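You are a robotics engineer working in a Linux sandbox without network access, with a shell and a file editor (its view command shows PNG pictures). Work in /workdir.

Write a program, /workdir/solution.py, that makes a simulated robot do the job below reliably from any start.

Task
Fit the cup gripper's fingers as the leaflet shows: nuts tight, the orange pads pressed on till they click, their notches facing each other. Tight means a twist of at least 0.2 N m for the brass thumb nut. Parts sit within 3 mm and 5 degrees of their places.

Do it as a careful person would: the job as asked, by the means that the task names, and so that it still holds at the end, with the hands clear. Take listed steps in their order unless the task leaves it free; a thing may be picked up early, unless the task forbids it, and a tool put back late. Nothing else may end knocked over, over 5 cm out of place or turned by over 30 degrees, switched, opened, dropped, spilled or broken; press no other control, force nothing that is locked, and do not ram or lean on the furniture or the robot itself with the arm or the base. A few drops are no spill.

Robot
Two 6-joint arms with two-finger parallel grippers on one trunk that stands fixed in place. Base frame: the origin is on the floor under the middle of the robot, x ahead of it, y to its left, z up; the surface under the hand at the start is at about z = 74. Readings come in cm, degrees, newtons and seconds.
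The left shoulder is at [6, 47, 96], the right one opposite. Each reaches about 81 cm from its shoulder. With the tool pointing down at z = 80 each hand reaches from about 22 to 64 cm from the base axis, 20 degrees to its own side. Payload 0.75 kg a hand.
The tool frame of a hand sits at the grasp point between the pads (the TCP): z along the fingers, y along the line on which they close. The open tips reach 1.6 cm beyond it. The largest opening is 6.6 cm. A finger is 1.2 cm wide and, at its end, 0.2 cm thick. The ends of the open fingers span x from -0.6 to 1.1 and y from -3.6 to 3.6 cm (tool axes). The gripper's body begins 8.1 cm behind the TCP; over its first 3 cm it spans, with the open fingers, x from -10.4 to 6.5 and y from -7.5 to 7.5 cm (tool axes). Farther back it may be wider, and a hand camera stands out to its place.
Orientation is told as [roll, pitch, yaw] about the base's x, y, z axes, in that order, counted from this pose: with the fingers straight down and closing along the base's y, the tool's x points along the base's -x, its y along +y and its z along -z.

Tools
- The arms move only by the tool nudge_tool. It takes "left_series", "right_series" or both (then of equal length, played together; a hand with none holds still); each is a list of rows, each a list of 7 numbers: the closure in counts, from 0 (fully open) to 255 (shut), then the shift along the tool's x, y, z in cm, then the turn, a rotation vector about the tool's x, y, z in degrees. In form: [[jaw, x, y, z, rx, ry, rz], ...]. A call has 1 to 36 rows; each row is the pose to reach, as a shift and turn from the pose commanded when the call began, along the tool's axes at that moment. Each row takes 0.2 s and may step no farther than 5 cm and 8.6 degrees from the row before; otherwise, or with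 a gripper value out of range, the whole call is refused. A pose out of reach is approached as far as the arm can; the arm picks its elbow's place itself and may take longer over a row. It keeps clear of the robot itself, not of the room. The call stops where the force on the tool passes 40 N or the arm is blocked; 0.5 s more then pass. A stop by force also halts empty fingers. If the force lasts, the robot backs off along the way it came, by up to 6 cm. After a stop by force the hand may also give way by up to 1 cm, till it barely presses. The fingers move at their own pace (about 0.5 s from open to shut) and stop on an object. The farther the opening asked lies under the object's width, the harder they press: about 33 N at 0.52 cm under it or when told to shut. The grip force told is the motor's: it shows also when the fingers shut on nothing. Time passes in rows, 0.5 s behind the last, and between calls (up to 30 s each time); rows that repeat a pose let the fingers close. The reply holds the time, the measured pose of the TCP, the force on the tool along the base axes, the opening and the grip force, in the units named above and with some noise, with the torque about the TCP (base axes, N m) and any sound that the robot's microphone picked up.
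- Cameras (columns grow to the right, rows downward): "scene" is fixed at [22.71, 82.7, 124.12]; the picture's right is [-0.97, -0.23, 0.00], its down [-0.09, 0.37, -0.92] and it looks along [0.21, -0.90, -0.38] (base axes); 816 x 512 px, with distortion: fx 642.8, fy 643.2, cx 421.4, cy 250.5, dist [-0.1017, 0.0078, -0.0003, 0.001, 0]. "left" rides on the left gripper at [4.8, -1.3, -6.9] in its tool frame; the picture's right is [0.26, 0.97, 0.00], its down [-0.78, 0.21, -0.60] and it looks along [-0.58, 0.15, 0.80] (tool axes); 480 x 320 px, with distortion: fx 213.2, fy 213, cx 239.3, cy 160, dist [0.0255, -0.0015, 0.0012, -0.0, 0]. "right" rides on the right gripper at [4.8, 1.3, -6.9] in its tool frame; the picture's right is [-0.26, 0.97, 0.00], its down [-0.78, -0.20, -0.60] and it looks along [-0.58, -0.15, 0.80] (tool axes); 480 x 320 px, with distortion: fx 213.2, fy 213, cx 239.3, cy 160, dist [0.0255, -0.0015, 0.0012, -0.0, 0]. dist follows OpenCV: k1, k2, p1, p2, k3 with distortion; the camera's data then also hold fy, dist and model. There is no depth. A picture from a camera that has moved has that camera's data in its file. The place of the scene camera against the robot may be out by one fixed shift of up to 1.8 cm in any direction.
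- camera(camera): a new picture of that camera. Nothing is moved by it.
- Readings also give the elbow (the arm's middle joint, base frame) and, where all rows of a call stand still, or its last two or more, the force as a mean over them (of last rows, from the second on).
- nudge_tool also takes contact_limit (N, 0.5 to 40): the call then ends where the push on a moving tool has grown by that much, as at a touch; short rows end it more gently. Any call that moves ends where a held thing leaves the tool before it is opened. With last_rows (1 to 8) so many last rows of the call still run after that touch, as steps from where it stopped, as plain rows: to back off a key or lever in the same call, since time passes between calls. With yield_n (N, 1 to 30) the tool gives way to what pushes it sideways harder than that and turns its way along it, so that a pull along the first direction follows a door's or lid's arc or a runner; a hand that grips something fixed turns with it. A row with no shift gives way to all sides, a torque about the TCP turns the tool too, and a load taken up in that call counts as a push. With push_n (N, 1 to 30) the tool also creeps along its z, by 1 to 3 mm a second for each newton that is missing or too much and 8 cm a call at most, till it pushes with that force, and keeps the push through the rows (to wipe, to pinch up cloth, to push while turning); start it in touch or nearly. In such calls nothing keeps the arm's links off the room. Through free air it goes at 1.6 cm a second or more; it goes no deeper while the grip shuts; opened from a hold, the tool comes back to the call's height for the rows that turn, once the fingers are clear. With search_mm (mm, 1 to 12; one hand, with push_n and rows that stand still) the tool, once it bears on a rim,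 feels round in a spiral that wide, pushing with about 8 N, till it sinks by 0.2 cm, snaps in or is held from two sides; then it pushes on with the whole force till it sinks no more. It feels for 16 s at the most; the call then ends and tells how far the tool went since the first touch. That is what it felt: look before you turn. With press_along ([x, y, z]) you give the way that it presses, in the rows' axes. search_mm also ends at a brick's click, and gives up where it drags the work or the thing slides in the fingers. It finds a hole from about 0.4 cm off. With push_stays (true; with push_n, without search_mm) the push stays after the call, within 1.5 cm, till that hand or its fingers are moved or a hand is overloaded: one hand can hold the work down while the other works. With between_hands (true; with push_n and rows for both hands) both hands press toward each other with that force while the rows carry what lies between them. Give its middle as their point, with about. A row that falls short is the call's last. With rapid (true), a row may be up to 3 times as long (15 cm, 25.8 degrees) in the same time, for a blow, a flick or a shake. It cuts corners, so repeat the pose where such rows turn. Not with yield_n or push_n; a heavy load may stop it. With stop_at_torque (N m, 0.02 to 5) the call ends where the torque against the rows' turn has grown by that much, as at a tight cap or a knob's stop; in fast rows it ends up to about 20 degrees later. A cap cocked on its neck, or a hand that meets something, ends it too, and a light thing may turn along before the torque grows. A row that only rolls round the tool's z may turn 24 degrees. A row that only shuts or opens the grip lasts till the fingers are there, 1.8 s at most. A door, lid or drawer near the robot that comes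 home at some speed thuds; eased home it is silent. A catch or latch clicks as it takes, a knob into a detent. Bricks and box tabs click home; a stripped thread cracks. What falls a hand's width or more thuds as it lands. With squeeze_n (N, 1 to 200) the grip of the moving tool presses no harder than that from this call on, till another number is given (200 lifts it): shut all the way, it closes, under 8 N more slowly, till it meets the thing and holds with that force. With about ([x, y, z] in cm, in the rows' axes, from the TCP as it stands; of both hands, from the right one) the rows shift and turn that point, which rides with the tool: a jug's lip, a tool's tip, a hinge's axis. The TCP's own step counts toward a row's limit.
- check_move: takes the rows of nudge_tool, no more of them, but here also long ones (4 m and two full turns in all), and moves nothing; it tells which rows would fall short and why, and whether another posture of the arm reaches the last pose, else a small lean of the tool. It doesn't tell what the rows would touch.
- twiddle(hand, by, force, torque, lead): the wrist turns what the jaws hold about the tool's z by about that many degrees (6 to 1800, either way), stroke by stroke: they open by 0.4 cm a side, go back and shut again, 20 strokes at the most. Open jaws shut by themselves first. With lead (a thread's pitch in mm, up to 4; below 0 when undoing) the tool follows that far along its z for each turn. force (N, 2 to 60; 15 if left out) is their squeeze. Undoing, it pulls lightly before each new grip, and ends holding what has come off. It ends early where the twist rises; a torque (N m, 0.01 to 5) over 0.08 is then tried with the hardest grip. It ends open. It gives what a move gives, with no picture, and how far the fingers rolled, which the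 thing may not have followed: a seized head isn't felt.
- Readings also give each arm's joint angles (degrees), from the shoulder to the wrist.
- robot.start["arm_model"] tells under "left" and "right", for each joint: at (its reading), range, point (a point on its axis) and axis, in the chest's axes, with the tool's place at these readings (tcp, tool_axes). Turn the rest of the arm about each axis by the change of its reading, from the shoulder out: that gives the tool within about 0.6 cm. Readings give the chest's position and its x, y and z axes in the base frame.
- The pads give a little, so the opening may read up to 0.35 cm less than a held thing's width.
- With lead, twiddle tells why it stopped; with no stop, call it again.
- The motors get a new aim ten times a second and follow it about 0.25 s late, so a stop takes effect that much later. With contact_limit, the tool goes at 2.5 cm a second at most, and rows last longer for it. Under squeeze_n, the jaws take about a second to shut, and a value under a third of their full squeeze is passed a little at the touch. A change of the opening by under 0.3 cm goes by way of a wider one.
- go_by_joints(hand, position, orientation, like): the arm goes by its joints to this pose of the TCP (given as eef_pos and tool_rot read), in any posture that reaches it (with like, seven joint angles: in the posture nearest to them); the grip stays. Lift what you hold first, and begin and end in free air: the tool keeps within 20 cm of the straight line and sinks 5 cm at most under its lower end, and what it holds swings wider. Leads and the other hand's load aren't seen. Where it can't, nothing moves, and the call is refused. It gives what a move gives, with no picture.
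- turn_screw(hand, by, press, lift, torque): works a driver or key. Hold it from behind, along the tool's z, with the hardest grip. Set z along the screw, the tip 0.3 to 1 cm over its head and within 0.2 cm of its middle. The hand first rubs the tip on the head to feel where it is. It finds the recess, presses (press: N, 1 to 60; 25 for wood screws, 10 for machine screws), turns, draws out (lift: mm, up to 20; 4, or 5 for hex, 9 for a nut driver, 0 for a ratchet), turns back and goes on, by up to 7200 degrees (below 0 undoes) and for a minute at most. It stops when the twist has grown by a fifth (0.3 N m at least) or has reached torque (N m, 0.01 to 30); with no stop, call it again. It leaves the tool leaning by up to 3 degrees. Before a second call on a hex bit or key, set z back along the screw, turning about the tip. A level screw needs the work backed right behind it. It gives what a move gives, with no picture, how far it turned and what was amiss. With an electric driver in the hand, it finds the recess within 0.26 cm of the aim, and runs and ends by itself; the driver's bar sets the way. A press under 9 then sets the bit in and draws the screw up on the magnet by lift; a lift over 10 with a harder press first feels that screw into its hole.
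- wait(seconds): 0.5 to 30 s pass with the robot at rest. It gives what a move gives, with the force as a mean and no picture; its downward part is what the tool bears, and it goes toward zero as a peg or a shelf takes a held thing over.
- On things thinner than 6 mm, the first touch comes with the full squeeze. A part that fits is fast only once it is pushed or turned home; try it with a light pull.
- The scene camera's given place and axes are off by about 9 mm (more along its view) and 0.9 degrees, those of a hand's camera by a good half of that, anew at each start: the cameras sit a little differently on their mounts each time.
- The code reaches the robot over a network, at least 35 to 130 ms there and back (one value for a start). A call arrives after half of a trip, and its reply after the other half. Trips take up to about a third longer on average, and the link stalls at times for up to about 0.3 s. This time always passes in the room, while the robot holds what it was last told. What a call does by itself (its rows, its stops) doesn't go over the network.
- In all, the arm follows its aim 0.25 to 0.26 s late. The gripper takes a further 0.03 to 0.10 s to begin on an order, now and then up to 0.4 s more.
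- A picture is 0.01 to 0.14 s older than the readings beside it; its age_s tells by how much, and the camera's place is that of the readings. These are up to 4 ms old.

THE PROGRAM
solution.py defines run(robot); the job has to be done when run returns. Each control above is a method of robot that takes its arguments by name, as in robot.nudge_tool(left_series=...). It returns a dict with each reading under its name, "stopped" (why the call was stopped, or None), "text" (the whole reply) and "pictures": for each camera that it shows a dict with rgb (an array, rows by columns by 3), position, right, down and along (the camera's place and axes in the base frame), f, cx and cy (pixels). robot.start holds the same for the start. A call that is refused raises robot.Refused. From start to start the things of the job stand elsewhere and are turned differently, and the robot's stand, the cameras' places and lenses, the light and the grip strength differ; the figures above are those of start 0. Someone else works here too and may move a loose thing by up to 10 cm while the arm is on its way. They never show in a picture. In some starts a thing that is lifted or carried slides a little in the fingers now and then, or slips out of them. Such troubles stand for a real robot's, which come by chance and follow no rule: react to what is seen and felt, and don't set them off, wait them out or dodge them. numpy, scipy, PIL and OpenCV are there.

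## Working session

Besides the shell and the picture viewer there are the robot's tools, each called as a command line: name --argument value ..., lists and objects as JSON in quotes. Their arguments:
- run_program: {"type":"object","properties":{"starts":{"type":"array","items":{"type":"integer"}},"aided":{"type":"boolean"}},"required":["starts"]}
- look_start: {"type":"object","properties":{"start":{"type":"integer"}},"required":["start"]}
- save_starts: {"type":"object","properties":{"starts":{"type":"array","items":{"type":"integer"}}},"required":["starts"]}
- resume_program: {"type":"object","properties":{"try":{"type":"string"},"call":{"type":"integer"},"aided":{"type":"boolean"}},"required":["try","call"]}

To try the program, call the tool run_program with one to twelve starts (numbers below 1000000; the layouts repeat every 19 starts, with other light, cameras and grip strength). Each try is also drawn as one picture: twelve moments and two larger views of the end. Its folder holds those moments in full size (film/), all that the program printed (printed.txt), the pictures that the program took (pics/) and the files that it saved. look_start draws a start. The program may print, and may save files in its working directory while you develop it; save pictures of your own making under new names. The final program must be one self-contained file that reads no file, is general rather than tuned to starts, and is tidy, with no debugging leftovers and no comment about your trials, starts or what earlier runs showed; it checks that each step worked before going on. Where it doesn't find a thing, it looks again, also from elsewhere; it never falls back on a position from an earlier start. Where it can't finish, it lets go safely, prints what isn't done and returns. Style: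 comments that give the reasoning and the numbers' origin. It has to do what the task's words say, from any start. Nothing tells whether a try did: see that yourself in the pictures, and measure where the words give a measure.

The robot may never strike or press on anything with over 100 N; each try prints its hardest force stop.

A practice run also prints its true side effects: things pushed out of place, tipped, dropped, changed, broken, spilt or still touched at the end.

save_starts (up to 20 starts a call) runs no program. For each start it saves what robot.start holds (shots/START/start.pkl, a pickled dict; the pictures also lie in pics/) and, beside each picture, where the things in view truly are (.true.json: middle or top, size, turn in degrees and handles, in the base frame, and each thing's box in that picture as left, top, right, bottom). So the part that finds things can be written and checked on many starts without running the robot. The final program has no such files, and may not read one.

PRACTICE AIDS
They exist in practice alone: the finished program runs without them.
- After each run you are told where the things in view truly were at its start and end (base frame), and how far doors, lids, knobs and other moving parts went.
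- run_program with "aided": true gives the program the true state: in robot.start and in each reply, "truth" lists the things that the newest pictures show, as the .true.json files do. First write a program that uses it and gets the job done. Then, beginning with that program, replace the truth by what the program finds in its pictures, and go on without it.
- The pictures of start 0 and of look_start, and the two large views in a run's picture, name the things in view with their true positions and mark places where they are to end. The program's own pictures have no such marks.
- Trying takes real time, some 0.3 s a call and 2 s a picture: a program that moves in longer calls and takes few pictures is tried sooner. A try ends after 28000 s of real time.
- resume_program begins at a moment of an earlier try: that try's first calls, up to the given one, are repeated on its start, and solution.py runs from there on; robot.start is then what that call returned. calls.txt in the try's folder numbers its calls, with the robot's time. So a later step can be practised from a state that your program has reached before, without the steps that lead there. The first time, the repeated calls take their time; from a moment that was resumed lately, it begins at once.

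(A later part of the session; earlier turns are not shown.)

View /tmp/a.png

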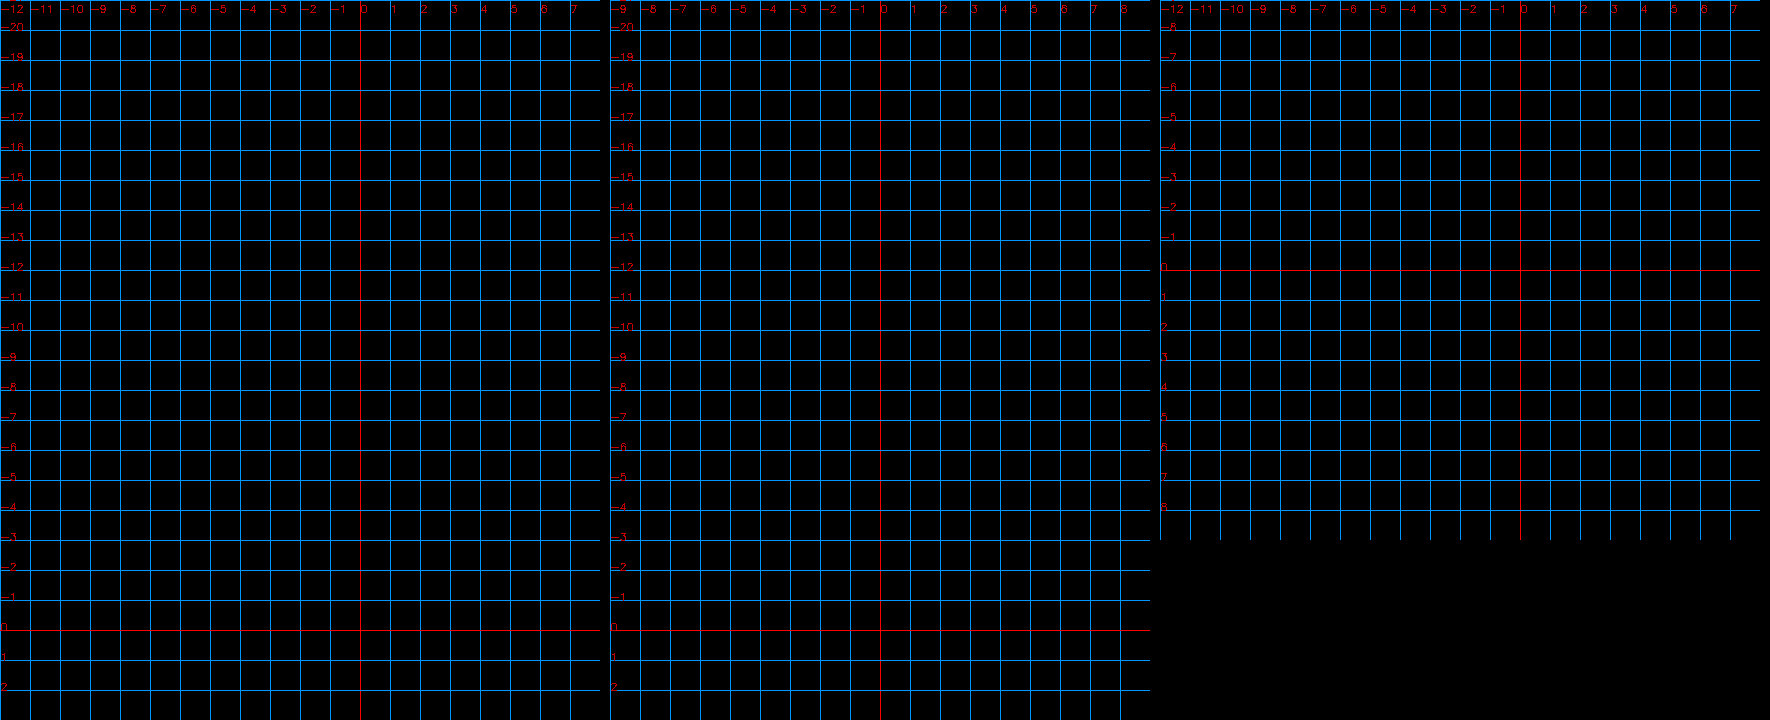

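```bash
cd /workdir && ls -la . dev runs runs/* | head -120 && cat dev/kin0.py && cat dev/dim.json
```

```text
.:
total 36
drwxr-xr-x  7 agent agent 4096 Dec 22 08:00 .
drwxr-xr-x 22 root  root  4096 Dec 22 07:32 ..
drwxr-xr-x  2 agent agent 4096 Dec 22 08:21 dev
drwxr-xr-x  2 agent agent 4096 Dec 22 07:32 pics
drwxr-xr-x  7 agent agent 4096 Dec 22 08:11 runs
drwxr-xr-x 21 agent agent 4096 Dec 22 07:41 shots
-rw-r--r--  1 agent agent 5658 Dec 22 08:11 solution.py
drwxr-xr-x  3 agent agent 4096 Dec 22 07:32 start0

dev:
total 31976
drwxr-xr-x 2 agent agent     4096 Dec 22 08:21 .
drwxr-xr-x 7 agent agent     4096 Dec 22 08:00 ..
-rw-r--r-- 1 agent agent     3366 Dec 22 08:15 ba1.py
-rw-r--r-- 1 agent agent     3824 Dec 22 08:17 ba2.py
-rw-r--r-- 1 agent agent     1813 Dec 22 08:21 carve.py
-rw-r--r-- 1 agent agent     1267 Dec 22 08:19 dim.json
-rw-r--r-- 1 agent agent     2594 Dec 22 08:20 err1.py
-rw-r--r-- 1 agent agent     3290 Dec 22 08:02 fit0.py
-rw-r--r-- 1 agent agent 32678993 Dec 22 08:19 fits2.pkl
-rw-r--r-- 1 agent agent     2890 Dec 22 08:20 hand1.py
-rw-r--r-- 1 agent agent     3478 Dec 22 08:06 kin0.py
-rw-r--r-- 1 agent agent      808 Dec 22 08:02 mont.py
-rw-r--r-- 1 agent agent     7665 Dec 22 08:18 vis0.py
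-rw-r--r-- 1 agent agent     1776 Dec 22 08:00 xbase.py
-rw-r--r-- 1 agent agent      883 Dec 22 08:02 zoom.py

runs:
total 28
drwxr-xr-x 7 agent agent 4096 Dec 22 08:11 .
drwxr-xr-x 7 agent agent 4096 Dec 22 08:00 ..
drwxr-xr-x 3 agent agent 4096 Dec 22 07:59 002_start16
drwxr-xr-x 4 agent agent 4096 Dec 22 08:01 003_start16
drwxr-xr-x 4 agent agent 4096 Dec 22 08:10 004_start2
drwxr-xr-x 4 agent agent 4096 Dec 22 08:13 005_start1
drwxr-xr-x 4 agent agent 4096 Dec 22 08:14 005_start8

runs/002_start16:
total 12
drwxr-xr-x 3 agent agent 4096 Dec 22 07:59 .
drwxr-xr-x 7 agent agent 4096 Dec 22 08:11 ..
drwxr-xr-x 2 agent agent 4096 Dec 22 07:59 pics

runs/003_start16:
total 12908
drwxr-xr-x 4 agent agent     4096 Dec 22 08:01 .
drwxr-xr-x 7 agent agent     4096 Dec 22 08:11 ..
-rw-r--r-- 1 agent agent      891 Jan  1  1970 calls.txt
drwxr-xr-x 2 agent agent     4096 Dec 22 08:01 film
-rw-r--r-- 1 agent agent  1281874 Jan  1  1970 film.png
-rw-r--r-- 1 agent agent 11902031 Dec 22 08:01 log.pkl
drwxr-xr-x 2 agent agent     4096 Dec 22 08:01 pics
-rw-r--r-- 1 agent agent     4735 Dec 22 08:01 printed.txt
-rw-r--r-- 1 agent agent     2603 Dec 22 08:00 solution.py

runs/004_start2:
total 21956
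drwxr-xr-x 4 agent agent     4096 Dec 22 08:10 .
drwxr-xr-x 7 agent agent     4096 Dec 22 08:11 ..
-rw-r--r-- 1 agent agent     3821 Jan  1  1970 calls.txt
drwxr-xr-x 2 agent agent     4096 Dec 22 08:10 film
-rw-r--r-- 1 agent agent  1505821 Jan  1  1970 film.png
-rw-r--r-- 1 agent agent 20413009 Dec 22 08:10 log.pkl
-rw-r--r-- 1 agent agent   506707 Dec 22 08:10 moves.pkl
drwxr-xr-x 2 agent agent     4096 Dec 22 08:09 pics
-rw-r--r-- 1 agent agent    17588 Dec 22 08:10 printed.txt
-rw-r--r-- 1 agent agent     4786 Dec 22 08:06 solution.py

runs/005_start1:
total 26324
drwxr-xr-x 4 agent agent     4096 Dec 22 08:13 .
drwxr-xr-x 7 agent agent     4096 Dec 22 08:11 ..
-rw-r--r-- 1 agent agent     1252 Jan  1  1970 calls.txt
drwxr-xr-x 2 agent agent     4096 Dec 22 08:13 film
-rw-r--r-- 1 agent agent  1422795 Jan  1  1970 film.png
-rw-r--r-- 1 agent agent 25352235 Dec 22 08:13 log.pkl
-rw-r--r-- 1 agent agent   141358 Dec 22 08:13 moves.pkl
drwxr-xr-x 2 agent agent     4096 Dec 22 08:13 pics
-rw-r--r-- 1 agent agent     3926 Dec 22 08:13 printed.txt
-rw-r--r-- 1 agent agent     5658 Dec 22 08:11 solution.py

runs/005_start8:
total 13068
drwxr-xr-x 4 agent agent     4096 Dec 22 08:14 .
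drwxr-xr-x 7 agent agent     4096 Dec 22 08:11 ..
-rw-r--r-- 1 agent agent     2113 Jan  1  1970 calls.txt
drwxr-xr-x 2 agent agent     4096 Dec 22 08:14 film
-rw-r--r-- 1 agent agent  1439789 Jan  1  1970 film.png
-rw-r--r-- 1 agent agent 11599835 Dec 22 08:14 log.pkl
-rw-r--r-- 1 agent agent   296996 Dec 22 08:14 moves.pkl
drwxr-xr-x 2 agent agent     4096 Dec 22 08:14 pics
-rw-r--r-- 1 agent agent    11641 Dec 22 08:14 printed.txt
-rw-r--r-- 1 agent agent     5658 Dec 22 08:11 solution.py
import numpy as np, pickle, time
from scipy.spatial.transform import Rotation as Rot
DOWN=np.diag([-1.,1.,-1.])
def rot(v): return Rot.from_rotvec(v).as_matrix()
def rz(a): return rot([0,0,np.radians(a)])
def ry(a): return rot([0,np.radians(a),0])
def rx(a): return rot([np.radians(a),0,0])
def T(R=np.eye(3),p=(0,0,0)):
    M=np.eye(4); M[:3,:3]=R; M[:3,3]=p; return M
def rpy(r,p,y): return Rot.from_euler('xyz',[r,p,y],degrees=True).as_matrix()@DOWN
def torpy(R): return Rot.from_matrix(R@DOWN).as_euler('xyz',degrees=True)
def lean(yaw,l): return rz(yaw)@ry(-l)@DOWN
SH={'left':np.array([6,47,96.]),'right':np.array([6,-47,96.])}
def ik(h,M):
    z=M[:3,2]; W=M[:3,3]-19.97*z-SH[h]; d=np.linalg.norm(W); r=np.hypot(*W[:2])
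    if d>60.3: return d,None,None,None
    e2=np.arctan2(W[2],r)-np.arccos((30**2+d*d-30.59**2)/(60*d)); u=np.r_[W[:2]/r,0]
    f=u*np.cos(e2)+np.array([0,0,np.sin(e2)]); side=np.cross([0,0,1],u)
    b=np.cross(f,z); bend=np.degrees(np.arctan2(np.linalg.norm(b),f@z)); b/=np.linalg.norm(b)
    j5=np.degrees(np.arctan2(np.cross(side,b)@f,side@b)); j7=np.degrees(np.arctan2(np.cross(b,M[:3,1])@z,b@M[:3,1]))
    return d,j5,bend,j7
CAM={'left':T(np.array([[.26,.97,0],[-.78,.21,-.6],[-.58,.15,.8]]).T,[4.8,-1.3,-6.9]),'right':T(np.array([[-.26,.97,0],[-.78,-.2,-.6],[-.58,-.15,.8]]).T,[4.8,1.3,-6.9])}
def view(h,target,dist,yaw,l,px=(240,70)):
    R=lean(yaw,l); ray=CAM[h][:3,:3]@np.array([(px[0]-240)/213,(px[1]-160)/213,1]); ray/=np.linalg.norm(ray)
    return T(R,np.array(target)-R@(CAM[h][:3,3]+dist*ray))
class X:
    def __init__(s,robot):
        s.r=robot; s.last=robot.start; s.log=[]; s.jaw={'left':0,'right':0}; s.moves=[]
    def pose(s,h): return T(rpy(*s.last[h+'_tool_rot']),s.last[h+'_eef_pos'])
    def rec(s,tag,o,h,rows=None):
        s.last=o; s.moves.append((h,rows,{k:v for k,v in o.items() if k not in('pictures',)}))
        print(tag,h,'t',o['time_s'],'pos',o[h+'_eef_pos'],'rot',o[h+'_tool_rot'],'F',o[h+'_ft_force'],'w',o[h+'_grip_width'],o[h+'_grasp_force'],'stop',o['stopped'])
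    def rows(s,h,rows,**kw):
        rows=[[float(v) for v in r] for r in rows]
        o=s.r.nudge_tool(**{h+'_series':rows},**kw); s.rec('rows',o,h,rows); return o
    def go(s,h,M,jaw=None,step=3.,hold=0,**kw):
        if jaw is not None: s.jaw[h]=jaw
        for _ in range(3):
            C=s.pose(h); D=np.linalg.inv(C)@M
            d=D[:3,3]; w=Rot.from_matrix(D[:3,:3]).as_rotvec(degrees=True)
            j0,j1=ik(h,C)[3],ik(h,M)[3]
            if j0 is not None and j1 is not None and abs(j1-j0)>120:
                sg=np.sign(j1-j0); s.rows(h,[[s.jaw[h],0,0,0,0,0,sg*20*(i+1)] for i in range(5)]); continue
            break
        n=int(max(1,np.ceil(np.linalg.norm(d)/step),np.ceil(np.linalg.norm(w)/8)))
        rows=[[s.jaw[h],*(d*(i+1)/n),*(w*(i+1)/n)] for i in range(n)]
        rows+= [rows[-1]]*hold
        print('goal',M[:3,3].round(2),torpy(M[:3,:3]).round(1),end=' ')
        return s.rows(h,rows,**kw)
    def pic(s,c,tag=''):
        o=s.r.camera(camera=c)
        e={k:v for k,v in {**s.last,**o}.items() if k!='pictures'}; e['nmove']=len(s.moves)
        e['pic']={k:(np.array(v) if k=='rgb' else v) for k,v in o['pictures'][c].items()}; e['cam']=c; e['tag']=tag
        s.log.append(e); return e
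    def save(s):
        pickle.dump(s.log,open('log.pkl','wb')); pickle.dump(s.moves,open('moves.pkl','wb'))

def ok(h,M):
    d,j5,b,j7=ik(h,M); return d<59.3 and d>22 and abs(j5)<150 and 15<b<120 and abs(j7)<168
{"cw": 1.79175394747241, "ci": 2.4161258797349845, "co": 12.687269798506792, "ct": 9.941569022060422, "cb": 8.401380672840382, "hy": 6.2045020497724215, "hr": 0.6338556630229396, "sy": 10.989345967367269, "st": 13.299201102922504, "sr": 0.3715995048530412, "rw": 2.725086516735311, "rl": 13.133180302625119, "rb": 6.428079797344798, "bx": 5.500498806821959, "by": 7.996905027355085, "bt": 0.6077513868339737, "ox": 3.530044981235197, "oy": 5.89056416840056, "ob": 3.3141035715536993, "fl": 4.851529322985381, "fw": 1.594751689886357, "ft": 1.1124061154853808, "fp": -3.493126134288384, "fh": 6.527143872172161, "tx0": -4.554270148393019, "tx1": -3.7716168165712887, "tw": 0.994112922175774, "th": 7.733713820080441, "f1": -1.5673546006133456, "f1r": 0.6333282684615927, "f2": 3.2412470317343085, "f2r": 0.4691568087528523, "pl": 1.4954355146170608, "pw": 1.6945340172402514, "pn": 0.6098765318466358, "pe": 1.4116916932439183, "ph": 2.9864663632505835, "nr": 1.3094768144154283, "nh": 1.5899612420092504, "ni": 0.44922461024632143, "dr": 0.49833865213204565, "dh": 4.398706996436941, "dt": 0.44964763114828393, "dc": 0.021217698277506906, "kl": 4.995139985430593, "kw": 2.1975305263887988, "kh": 2.1861902183987243, "ky": 2.7971781190436666, "kr": 0.6863061819946371}
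```

```bash
cd /workdir && cat dev/vis0.py && cat dev/hand1.py && cat dev/ba1.py
```

```text
import numpy as np, cv2, pickle, json
from scipy.spatial.transform import Rotation as Rot
from scipy.spatial import ConvexHull, cKDTree
from scipy import ndimage
from kin0 import *
inv=np.linalg.inv
def apply(M,P): return np.asarray(P,float)@M[:3,:3].T+M[:3,3]
def twist(d): return T(rot(d[3:6]),d[:3])
def untwist(M): return np.r_[M[:3,3],Rot.from_matrix(M[:3,:3]).as_rotvec()]
class Shape:
    def __init__(s): s.solids=[]; s.lines=[]; s.rings=[]; s.barrels=[]; s.verts=[]
    def solid(s,V):
        V=np.array(V,float); s.solids.append(np.unique(ConvexHull(V).equations.round(5),axis=0)); s.verts.append(V); return s
    def loop(s,V):
        s.lines+=[(V[i-1],V[i]) for i in range(len(V))]; return s
    def extrude(s,A,B):
        s.loop(A).loop(B); s.lines+=list(zip(A,B)); return s
    def box(s,lo,hi,edges=True):
        A=[(x,y,lo[2]) for x,y in((lo[0],lo[1]),(hi[0],lo[1]),(hi[0],hi[1]),(lo[0],hi[1]))]; B=[(x,y,hi[2]) for x,y,_ in A]
        if edges: s.extrude(A,B)
        return s.solid(A+B)
    def ring(s,x,y,z,r): s.rings.append((x,y,z,r)); return s
    def barrel(s,x,y,z0,z1,r,edges=True):
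        a=np.arange(12)*np.pi/6
        if edges: s.barrels.append((x,y,z0,z1,r))
        return s.solid([(x+r*np.cos(t),y+r*np.sin(t),z) for t in a for z in(z0,z1)])
    def samples(s,eye,n=None):
        """points, tangents, edge id; n: counts per edge"""
        L=list(s.lines)
        for x,y,z0,z1,r in s.barrels:
            d=eye[:2]-(x,y); a=np.arctan2(d[1],d[0]); b=np.arccos(min(1,r/max(np.hypot(*d),1e-6)))
            for t in(a-b,a+b): L.append(((x+r*np.cos(t),y+r*np.sin(t),z0),(x+r*np.cos(t),y+r*np.sin(t),z1)))
        P,Tn,I,N=[],[],[],[]
        for k,(a,b) in enumerate(L):
            a,b=np.array(a,float),np.array(b,float); l=np.linalg.norm(b-a)
            ua,ub=[(v-eye)/np.linalg.norm(v-eye) for v in(a,b)]
            m=n[k] if n else int(np.linalg.norm(ua-ub)*213/4); N.append(m)
            t=(np.arange(m)+1)/(m+1); P.append(a+t[:,None]*(b-a)); Tn.append(np.tile((b-a)/l,(m,1))); I.append(np.full(m,k))
        for k,(x,y,z,r) in enumerate(s.rings,len(L)):
            m=n[k] if n else int(np.clip(2*np.pi*r/np.linalg.norm(eye-(x,y,z))*213/3,6,60)); N.append(m)
            t=np.arange(m)*2*np.pi/m; c,si=np.cos(t),np.sin(t)
            P.append(np.c_[x+r*c,y+r*si,np.full(m,z)]); Tn.append(np.c_[-si,c,0*c]); I.append(np.full(m,k))
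        return np.concatenate(P),np.concatenate(Tn),np.concatenate(I),N
    def hides(s,eye,P,grow=-.02,short=.05):
        D=P-eye; L=np.linalg.norm(D,axis=1); out=np.zeros(len(P),bool)
        for E in s.solids:
            a=E[:,:3]@eye+E[:,3]-grow; b=D@E[:,:3].T
            with np.errstate(divide='ignore',invalid='ignore'): t=-a/b
            lo=np.where(b<0,t,0).max(1).clip(0); hi=np.minimum(np.where(b>0,t,1).min(1),1-short/L)
            out|=lo<hi
        return out
DIM=dict(cw=1.72,ci=2.42,co=12.8,ct=9.9,cb=8.3,hy=6.25,hr=.65,sy=11.1,st=13.3,sr=.39,rw=2.75,rl=13.25,rb=6.45,bx=5.5,by=8.0,bt=.55,ox=3.3,oy=6.5,ob=2.5,
  fl=4.85,fw=1.6,ft=1.2,fp=-3.45,fh=6.4,tx0=-4.55,tx1=-3.75,tw=1.1,th=7.7,f1=-2.0,f1r=.65,f2=2.9,f2r=.48,
  pl=1.5,pw=1.7,pn=.3,pe=1.55,ph=3.0,nr=1.3,nh=1.6,ni=.47,dr=.6,dh=4.4,dt=.42,dc=.2,kl=5.,kw=2.2,kh=2.2,ky=2.8,kr=.68)
def shapes(D=DIM):
    class g: pass
    for k,v in D.items(): setattr(g,k,v)
    b=Shape().box((-g.bx,-g.by,0),(g.bx,g.by,g.bt)).box((-g.rw,-g.rl,g.rb),(g.rw,g.rl,g.cb)).box((-g.ox,-g.oy,g.ob),(g.ox,g.oy,g.rb)).barrel(0,0,g.bt,g.ob,4.2,False)
    for sg in(1,-1):
        b.box((-g.cw,min(sg*g.ci,sg*g.co),g.cb),(g.cw,max(sg*g.ci,sg*g.co),g.ct)).ring(0,sg*g.hy,g.ct,g.hr).barrel(0,sg*g.sy,g.ct,g.st,g.sr)
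    prof=[(-g.fl,0),(g.fl,0),(g.fl,g.ft),(g.fp,g.ft),(g.fp,g.fh),(-g.fl,g.fh)]
    f=Shape().extrude([(x,-g.fw,z) for x,z in prof],[(x,g.fw,z) for x,z in prof]).box((-g.fl,-g.fw,0),(g.fl,g.fw,g.ft),False).box((-g.fl,-g.fw,0),(g.fp,g.fw,g.fh),False)
    f.box((g.tx0,-g.tw,g.fh),(g.tx1,g.tw,g.th)).ring(g.f1,0,g.ft,g.f1r).ring(g.f2,0,g.ft,g.f2r)
    prof=[(g.pl,-g.pw),(-g.pl,-g.pw),(-g.pl,-g.pe),(-g.pn,0),(-g.pl,g.pe),(-g.pl,g.pw),(g.pl,g.pw)]
    p=Shape().extrude([(x,y,0) for x,y in prof],[(x,y,g.ph) for x,y in prof])
    for sg in(1,-1): p.solid([(-x,sg*y,z) for x,y in[(-g.pl,0),(g.pn,0),(g.pl,g.pe),(g.pl,g.pw),(-g.pl,g.pw)] for z in(0,g.ph)])
    n=Shape().barrel(0,0,0,g.nh,g.nr).ring(0,0,0,g.nr).ring(0,0,g.nh,g.nr).ring(0,0,g.nh,g.ni)
    d=Shape().barrel(0,0,g.dc,g.dh-g.dc,g.dr).ring(0,0,g.dh,g.dt).ring(0,0,g.dh-g.dc,g.dr).ring(0,0,g.dc,g.dr)
    k=Shape().box((-g.kw,-g.kl,0),(g.kw,g.kl,g.kh)).ring(0,g.ky,g.kh,g.kr).ring(0,-g.ky,g.kh,g.kr)
    return dict(body=b,finger=f,pad=p,nut=n,dowel=d,block=k)
class Pic:
    def __init__(s,p):
        s.p=p; s.rgb=np.array(p['rgb']); s.img=cv2.GaussianBlur(s.rgb.astype(np.float32),(0,0),.6)
        R=np.array([p['right'],p['down'],p['along']]).T; s.C=T(Rot.from_matrix(R).as_matrix(),p['position'])
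    def px(s,q):
        c=s.p; z=np.maximum(q[...,2],.1); x,y=q[...,0]/z,q[...,1]/z; k1,k2,p1,p2=c['dist'][:4]; r2=np.minimum(x*x+y*y,3); g=1+k1*r2+k2*r2*r2
        return np.stack([c['f']*(x*g+2*p1*x*y+p2*(r2+2*x*x))+c['cx'],c['fy']*(y*g+p1*(r2+2*y*y)+2*p2*x*y)+c['cy']],-1)
    def at(s,uv,img=None):
        img=s.img if img is None else img
        uv=uv.astype(np.float32); return cv2.remap(img,uv[...,0],uv[...,1],cv2.INTER_LINEAR,borderMode=cv2.BORDER_REPLICATE)
    def match(s,uv,nr,R,thr=3):
        d=np.arange(-R-1,R+1.01,.5); tg=nr[:,::-1]*(1,-1)
        pr=sum(s.at(uv[:,None]+d[None,:,None]*nr[:,None]+k*tg[:,None]) for k in(-1,0,1))/3
        g=np.linalg.norm(pr[:,2:]-pr[:,:-2],axis=2)/np.sqrt(3); d=d[1:-1]
        c=g[:,1:-1]; pk=(c>=g[:,:-2])&(c>g[:,2:])&(c>thr)
        sc=np.where(pk,np.sqrt(c)*np.exp(-.5*(d[1:-1]/(.6*R))**2),0); j=sc.argmax(1); i=np.arange(len(j))
        a,b,c=g[i,j],g[i,j+1],g[i,j+2]; off=d[j+1]+.25*(a-c)/np.minimum(a-2*b+c,-1e-6)
        return np.where(pk[i,j],off,np.nan),b
def visible(pic,sh,M,others,mask=None):
    """M: object in camera"""
    eye=inv(M)[:3,3]; P,Tn,I,N=sh.samples(eye); Q=apply(M,P); uv=pic.px(Q); H,W=pic.rgb.shape[:2]
    k=(Q[:,2]>1)&(uv[:,0]>3)&(uv[:,0]<W-4)&(uv[:,1]>3)&(uv[:,1]<H-4)
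    idx=np.flatnonzero(k)
    if mask is not None: idx=idx[~mask[uv[idx,1].astype(int),uv[idx,0].astype(int)]]
    idx=idx[~sh.hides(eye,P[idx])]
    for o,Mo in others:
        if len(idx): A=inv(Mo); idx=idx[~o.hides(A[:3,3],apply(A,Q[idx]),.15,.3)]
    t=pic.px(apply(M,P[idx]+.01*Tn[idx]))-uv[idx]; t/=np.linalg.norm(t,axis=1,keepdims=True)+1e-12
    w=np.ones(len(idx))
    if len(idx)>1:
        pr=cKDTree(uv[idx]).query_pairs(4.5,output_type='ndarray'); a,b=pr.T; dd=uv[idx][a]-uv[idx][b]
        bad=(I[idx][a]!=I[idx][b])&(abs((t[a]*t[b]).sum(1))>.9)&(abs(dd[:,0]*t[a,1]-dd[:,1]*t[a,0])<2.5)
        w[pr[bad].ravel()]=.15
    return dict(idx=idx,P=P[idx],uv=uv[idx],nr=t[:,::-1]*(1,-1),I=I[idx],N=N,w=w)
KIND={'steel dowel':'dowel','gripper finger':'finger','brass thumb nut':'nut','finger pad':'pad','dowel block':'block'}
HALF=dict(dowel=2.2,finger=4,nut=.8,pad=1.5,block=1.1)
def truth_things(tr):
    out=[]
    for t in tr:
        if t['name'] in KIND:
            k=KIND[t['name']]; R=rz(t['yaw'])
            if t['tilt']>45: R=rz(t['yaw'])@rx(90)
            out.append((k,T(R,np.array(t['centre'])-R[:,2]*HALF[k])))
            if k=='block': out.append(('body',T(np.eye(3),np.array(t['centre'])+[3.5,-21.5,-1.1])))
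    return out
def draw(pic,V,s=2):
    im=cv2.resize(pic.rgb[...,::-1],None,fx=s,fy=s,interpolation=cv2.INTER_CUBIC)
    for uv,col in V:
        for u in uv: cv2.circle(im,(int(round((u[0]+.5)*s*4-2)),int(round((u[1]+.5)*s*4-2))),4,col,-1,cv2.LINE_AA,2)
    return im
from vis0 import *
from scipy.optimize import least_squares
np.set_printoptions(suppress=True,linewidth=220,precision=3)
NOM={'left':T(np.array([[.2559,-.7754,-.5773],[.9667,.2052,.1528],[0,-.5972,.8021]]),[4.77,-1.26,-6.92]),'right':T(np.array([[-.2559,-.7754,-.5773],[.9667,-.2052,-.1528],[0,-.5972,.8021]]),[4.77,1.26,-6.92])}
data=[]
for e in pickle.load(open('runs/005_start1/log.pkl','rb')):
    if e['tag']=='jaw' and e[e['cam']+'_grip_width']>1.5: data.append((1,e['cam'],Pic(e['pic']),e[e['cam']+'_grip_width']))
for s in range(19):
    d=pickle.load(open(f'shots/{s}/start.pkl','rb'))
    for h in NOM: data.append((s,h,Pic(d['pictures'][h]),6.6))
def pts(m,w,h):
    tx,tz,a0,x1,a1,x2,b1,b0,tx2=m; P=[];Tn=[]
    for sg in(1,-1):
        g=w/2; near=(sg>0)==(h=='right')
        for k,(a,b,n,t0,t1) in enumerate((((tx,g+a0,tz),(-tx2,g+a0,tz),4,.25,.75),((-tx2,g+a0,tz),(-x1,g+a1,-4),24,.05,.9),((tx,g+b0,tz),(x2,g+b1,-3),20,.05,.75))):
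            if k<2 and near and w<3.5: continue
            a,b=np.array(a)*(1,sg,1),np.array(b)*(1,sg,1); t=np.linspace(t0,t1,n)[:,None]; P.append(a+t*(b-a)); Tn.append(np.tile(b-a,(n,1)))
    return np.concatenate(P),np.concatenate(Tn)
m=np.array([.6,1.6,0,2.3,0,2.,1.4,.2,.6]); keys=sorted({d[:2] for d in data}); mo={k:np.zeros(6) for k in keys}
def pr(pic,h,d,P): return pic.px(apply(inv(NOM[h]@twist(d)),P))
for R in(22,16,12,8,5,3,2,2):
    rows=[];n=9+6*len(keys); ims=[]
    for s,h,pic,w in data:
        P,Tn=pts(m,w,h); uv=pr(pic,h,mo[s,h],P); t=pr(pic,h,mo[s,h],P+1e-3*Tn)-uv; nr=(t/np.linalg.norm(t,axis=1)[:,None])[:,::-1]*(1,-1)
        im=pic.img; pic.img=np.minimum(im,110) if R>4 else im; off,st=pic.match(uv,nr,R,6); pic.img=im
        ok=np.isfinite(off)&(uv[:,0]>3)&(uv[:,0]<476)&(uv[:,1]<316); J=np.zeros((len(P),n))
        for j in range(9): J[:,j]=((pr(pic,h,mo[s,h],pts(m+1e-4*np.eye(9)[j],w,h)[0])-uv)*nr).sum(1)/1e-4
        for j in range(6): J[:,9+6*keys.index((s,h))+j]=((pr(pic,h,mo[s,h]+1e-5*np.eye(6)[j],P)-uv)*nr).sum(1)/1e-5
        rows.append((J[ok],off[ok])); g=abs(off)<1; ims.append(draw(pic,[(uv[g],(0,255,0)),(uv[~g],(0,0,255))],1))
    J,r=[np.concatenate(a) for a in zip(*rows)]; pw=1/np.r_[[.3,.03,.1,1,.5,1,1,.2,.3],np.tile([.3]*3+[.006]*3,len(keys))]**2; x0=np.r_[m-[.6,1.6,0,2.3,0,2.,1.4,.2,.6],np.concatenate([mo[k] for k in keys])]; x=np.zeros(n)
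    for _ in range(6):
        w=1/(1+((r-J@x)/(R/4))**2)/(R/2)**2; H=J.T@(J*w[:,None])+np.diag(pw); x=np.linalg.solve(H,J.T@(w*r)-pw*x0)
    m+=x[:9]
    for i,k in enumerate(keys): mo[k]+=x[9+6*i:15+6*i]
    print(R,np.median(abs(r)),np.mean(abs(r)<1),m)
A=np.array([mo[k] for k in keys])*[1,1,1,57.3,57.3,57.3]; print(A.mean(0),A.std(0))
for k in keys:
    if k[0] in(1,2,8): print(k,mo[k]*[1,1,1,57.3,57.3,57.3],np.sqrt(np.diag(inv(H)))[9+6*keys.index(k):][:6])
cv2.imwrite('/tmp/a.png',np.vstack([np.hstack(ims[i:i+4]) for i in(0,4,12)]))
from vis0 import *
import sys
np.set_printoptions(suppress=True,linewidth=200,precision=2)
SHP=shapes()
def fingermask(pics):
    m=np.max([p.rgb.max(2) for p in pics],0)<75
    m=ndimage.binary_opening(m,iterations=2); return ndimage.binary_dilation(m,iterations=5)
def allvis(pic,C,things,mask,S=None):
    S=S or SHP; A=inv(C); rel=[(S[k],A@M) for k,M in things]
    return [visible(pic,sh,M,[r for j,r in enumerate(rel) if j!=i],mask) for i,(sh,M) in enumerate(rel)]
def fitcam(pic,things,mask,C,coarse=True):
    if coarse:
        V=allvis(pic,C,things,mask); W=np.concatenate([apply(M,v['P']) for v,(k,M) in zip(V,things)]); nr=np.concatenate([v['nr'] for v in V])
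        gx,gy=[cv2.Sobel(pic.img,-1,a,1-a)/8 for a in(1,0)]
        ch=[]
        for a in np.arange(8)*np.pi/8:
            g=np.linalg.norm(gx*np.cos(a)+gy*np.sin(a),axis=2); g2=np.linalg.norm(-gx*np.sin(a)+gy*np.cos(a),axis=2); e=np.clip(g-.7*g2,0,None); e=e/(e+8); ch.append(e-cv2.GaussianBlur(e,(0,0),8))
        o=(np.round(np.arctan2(nr[:,1],nr[:,0])/(np.pi/8))%8).astype(int); rng=np.random.default_rng(0)
        Q=apply(inv(C),W); mu=np.zeros(6); cov=np.diag([.7,.7,.7,.04,.04,.04])**2
        for sg in(3,3,2,2,1.5,1.5,1,1):
            E=np.array([cv2.GaussianBlur(c,(0,0),sg) for c in ch]); d=rng.multivariate_normal(mu,cov,2500)
            uv=np.round(pic.px(Q[None]+d[:,None,:3]+np.cross(d[:,None,3:],Q[None]))).astype(int)
            sc=E[o[None],uv[...,1].clip(0,319),uv[...,0].clip(0,479)].sum(1); b=d[np.argsort(-sc)[:40]]; mu=b[:5].mean(0); cov=np.cov(b.T)*1.3
        C=C@inv(twist(mu))
    for R in(4,3,3,2,2):
        V=allvis(pic,C,things,mask); W=np.concatenate([apply(M,v['P']) for v,(k,M) in zip(V,things)]); nr,uv,w=[np.concatenate([v[k] for v in V]) for k in('nr','uv','w')]
        off,st=pic.match(uv,nr,R); k=np.isfinite(off); Q=apply(inv(C),W)
        J=np.array([((pic.px(apply(twist(e*1e-4),Q))-uv)*nr).sum(1)/1e-4 for e in np.eye(6)]).T[k]; r=off[k]; d=np.zeros(6)
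        for _ in range(5):
            ww=w[k]*st[k]/(st[k]+10)/(1+((r-J@d)/(R/4))**2); H=J.T@(J*ww[:,None]); d=np.linalg.solve(H+np.diag([1,1,1,400,400,400]),J.T@(ww*r))
        C=C@inv(twist(d))
    res=off.copy(); res[k]-=J@d
    return C,uv,res,H
if __name__=='__main__':
  out=[]
  for run in sys.argv[1:]:
    L=[e for e in pickle.load(open(f'runs/{run}/log.pkl','rb')) if e['cam']!='scene']
    things=truth_things([e for e in L if len(truth_things(e['truth']))>=9][0]['truth'])
    for h in('left','right'):
        E=[e for e in L if e['cam']==h and e.get(h+'_grip_width',6.6)>6.5]; pics=[Pic(e['pic']) for e in E]
        if not E: continue
        mask=fingermask(pics); ims=[]
        for e,pic in zip(E,pics):
            try: C,uv,res,H=fitcam(pic,things,mask,pic.C)
            except Exception as ex: print('fail',ex); continue
            d=untwist(inv(pic.C)@C); good=abs(res)<1
            print(run,h,len(res),'%.2f'%good.mean(),d[:3],np.degrees(d[3:]),e.get(h+'_joint angles'))
            ims.append(draw(pic,[(uv[good],(0,255,0)),(uv[~good],(0,0,255))])[:440]); out.append(dict(run=run,h=h,e=e,C=C,q=good.mean(),things=things,mask=mask,H=H))
        ims+=[ims[0]*0]*(-len(ims)%8)
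        for j in range(0,len(ims),8): cv2.imwrite(f'/tmp/fit_{run}_{h}{j//8}.png',np.vstack([np.hstack(ims[i:i+2]) for i in range(j,j+8,2)]))
  pickle.dump(out,open('/tmp/fits.pkl','wb'))
```

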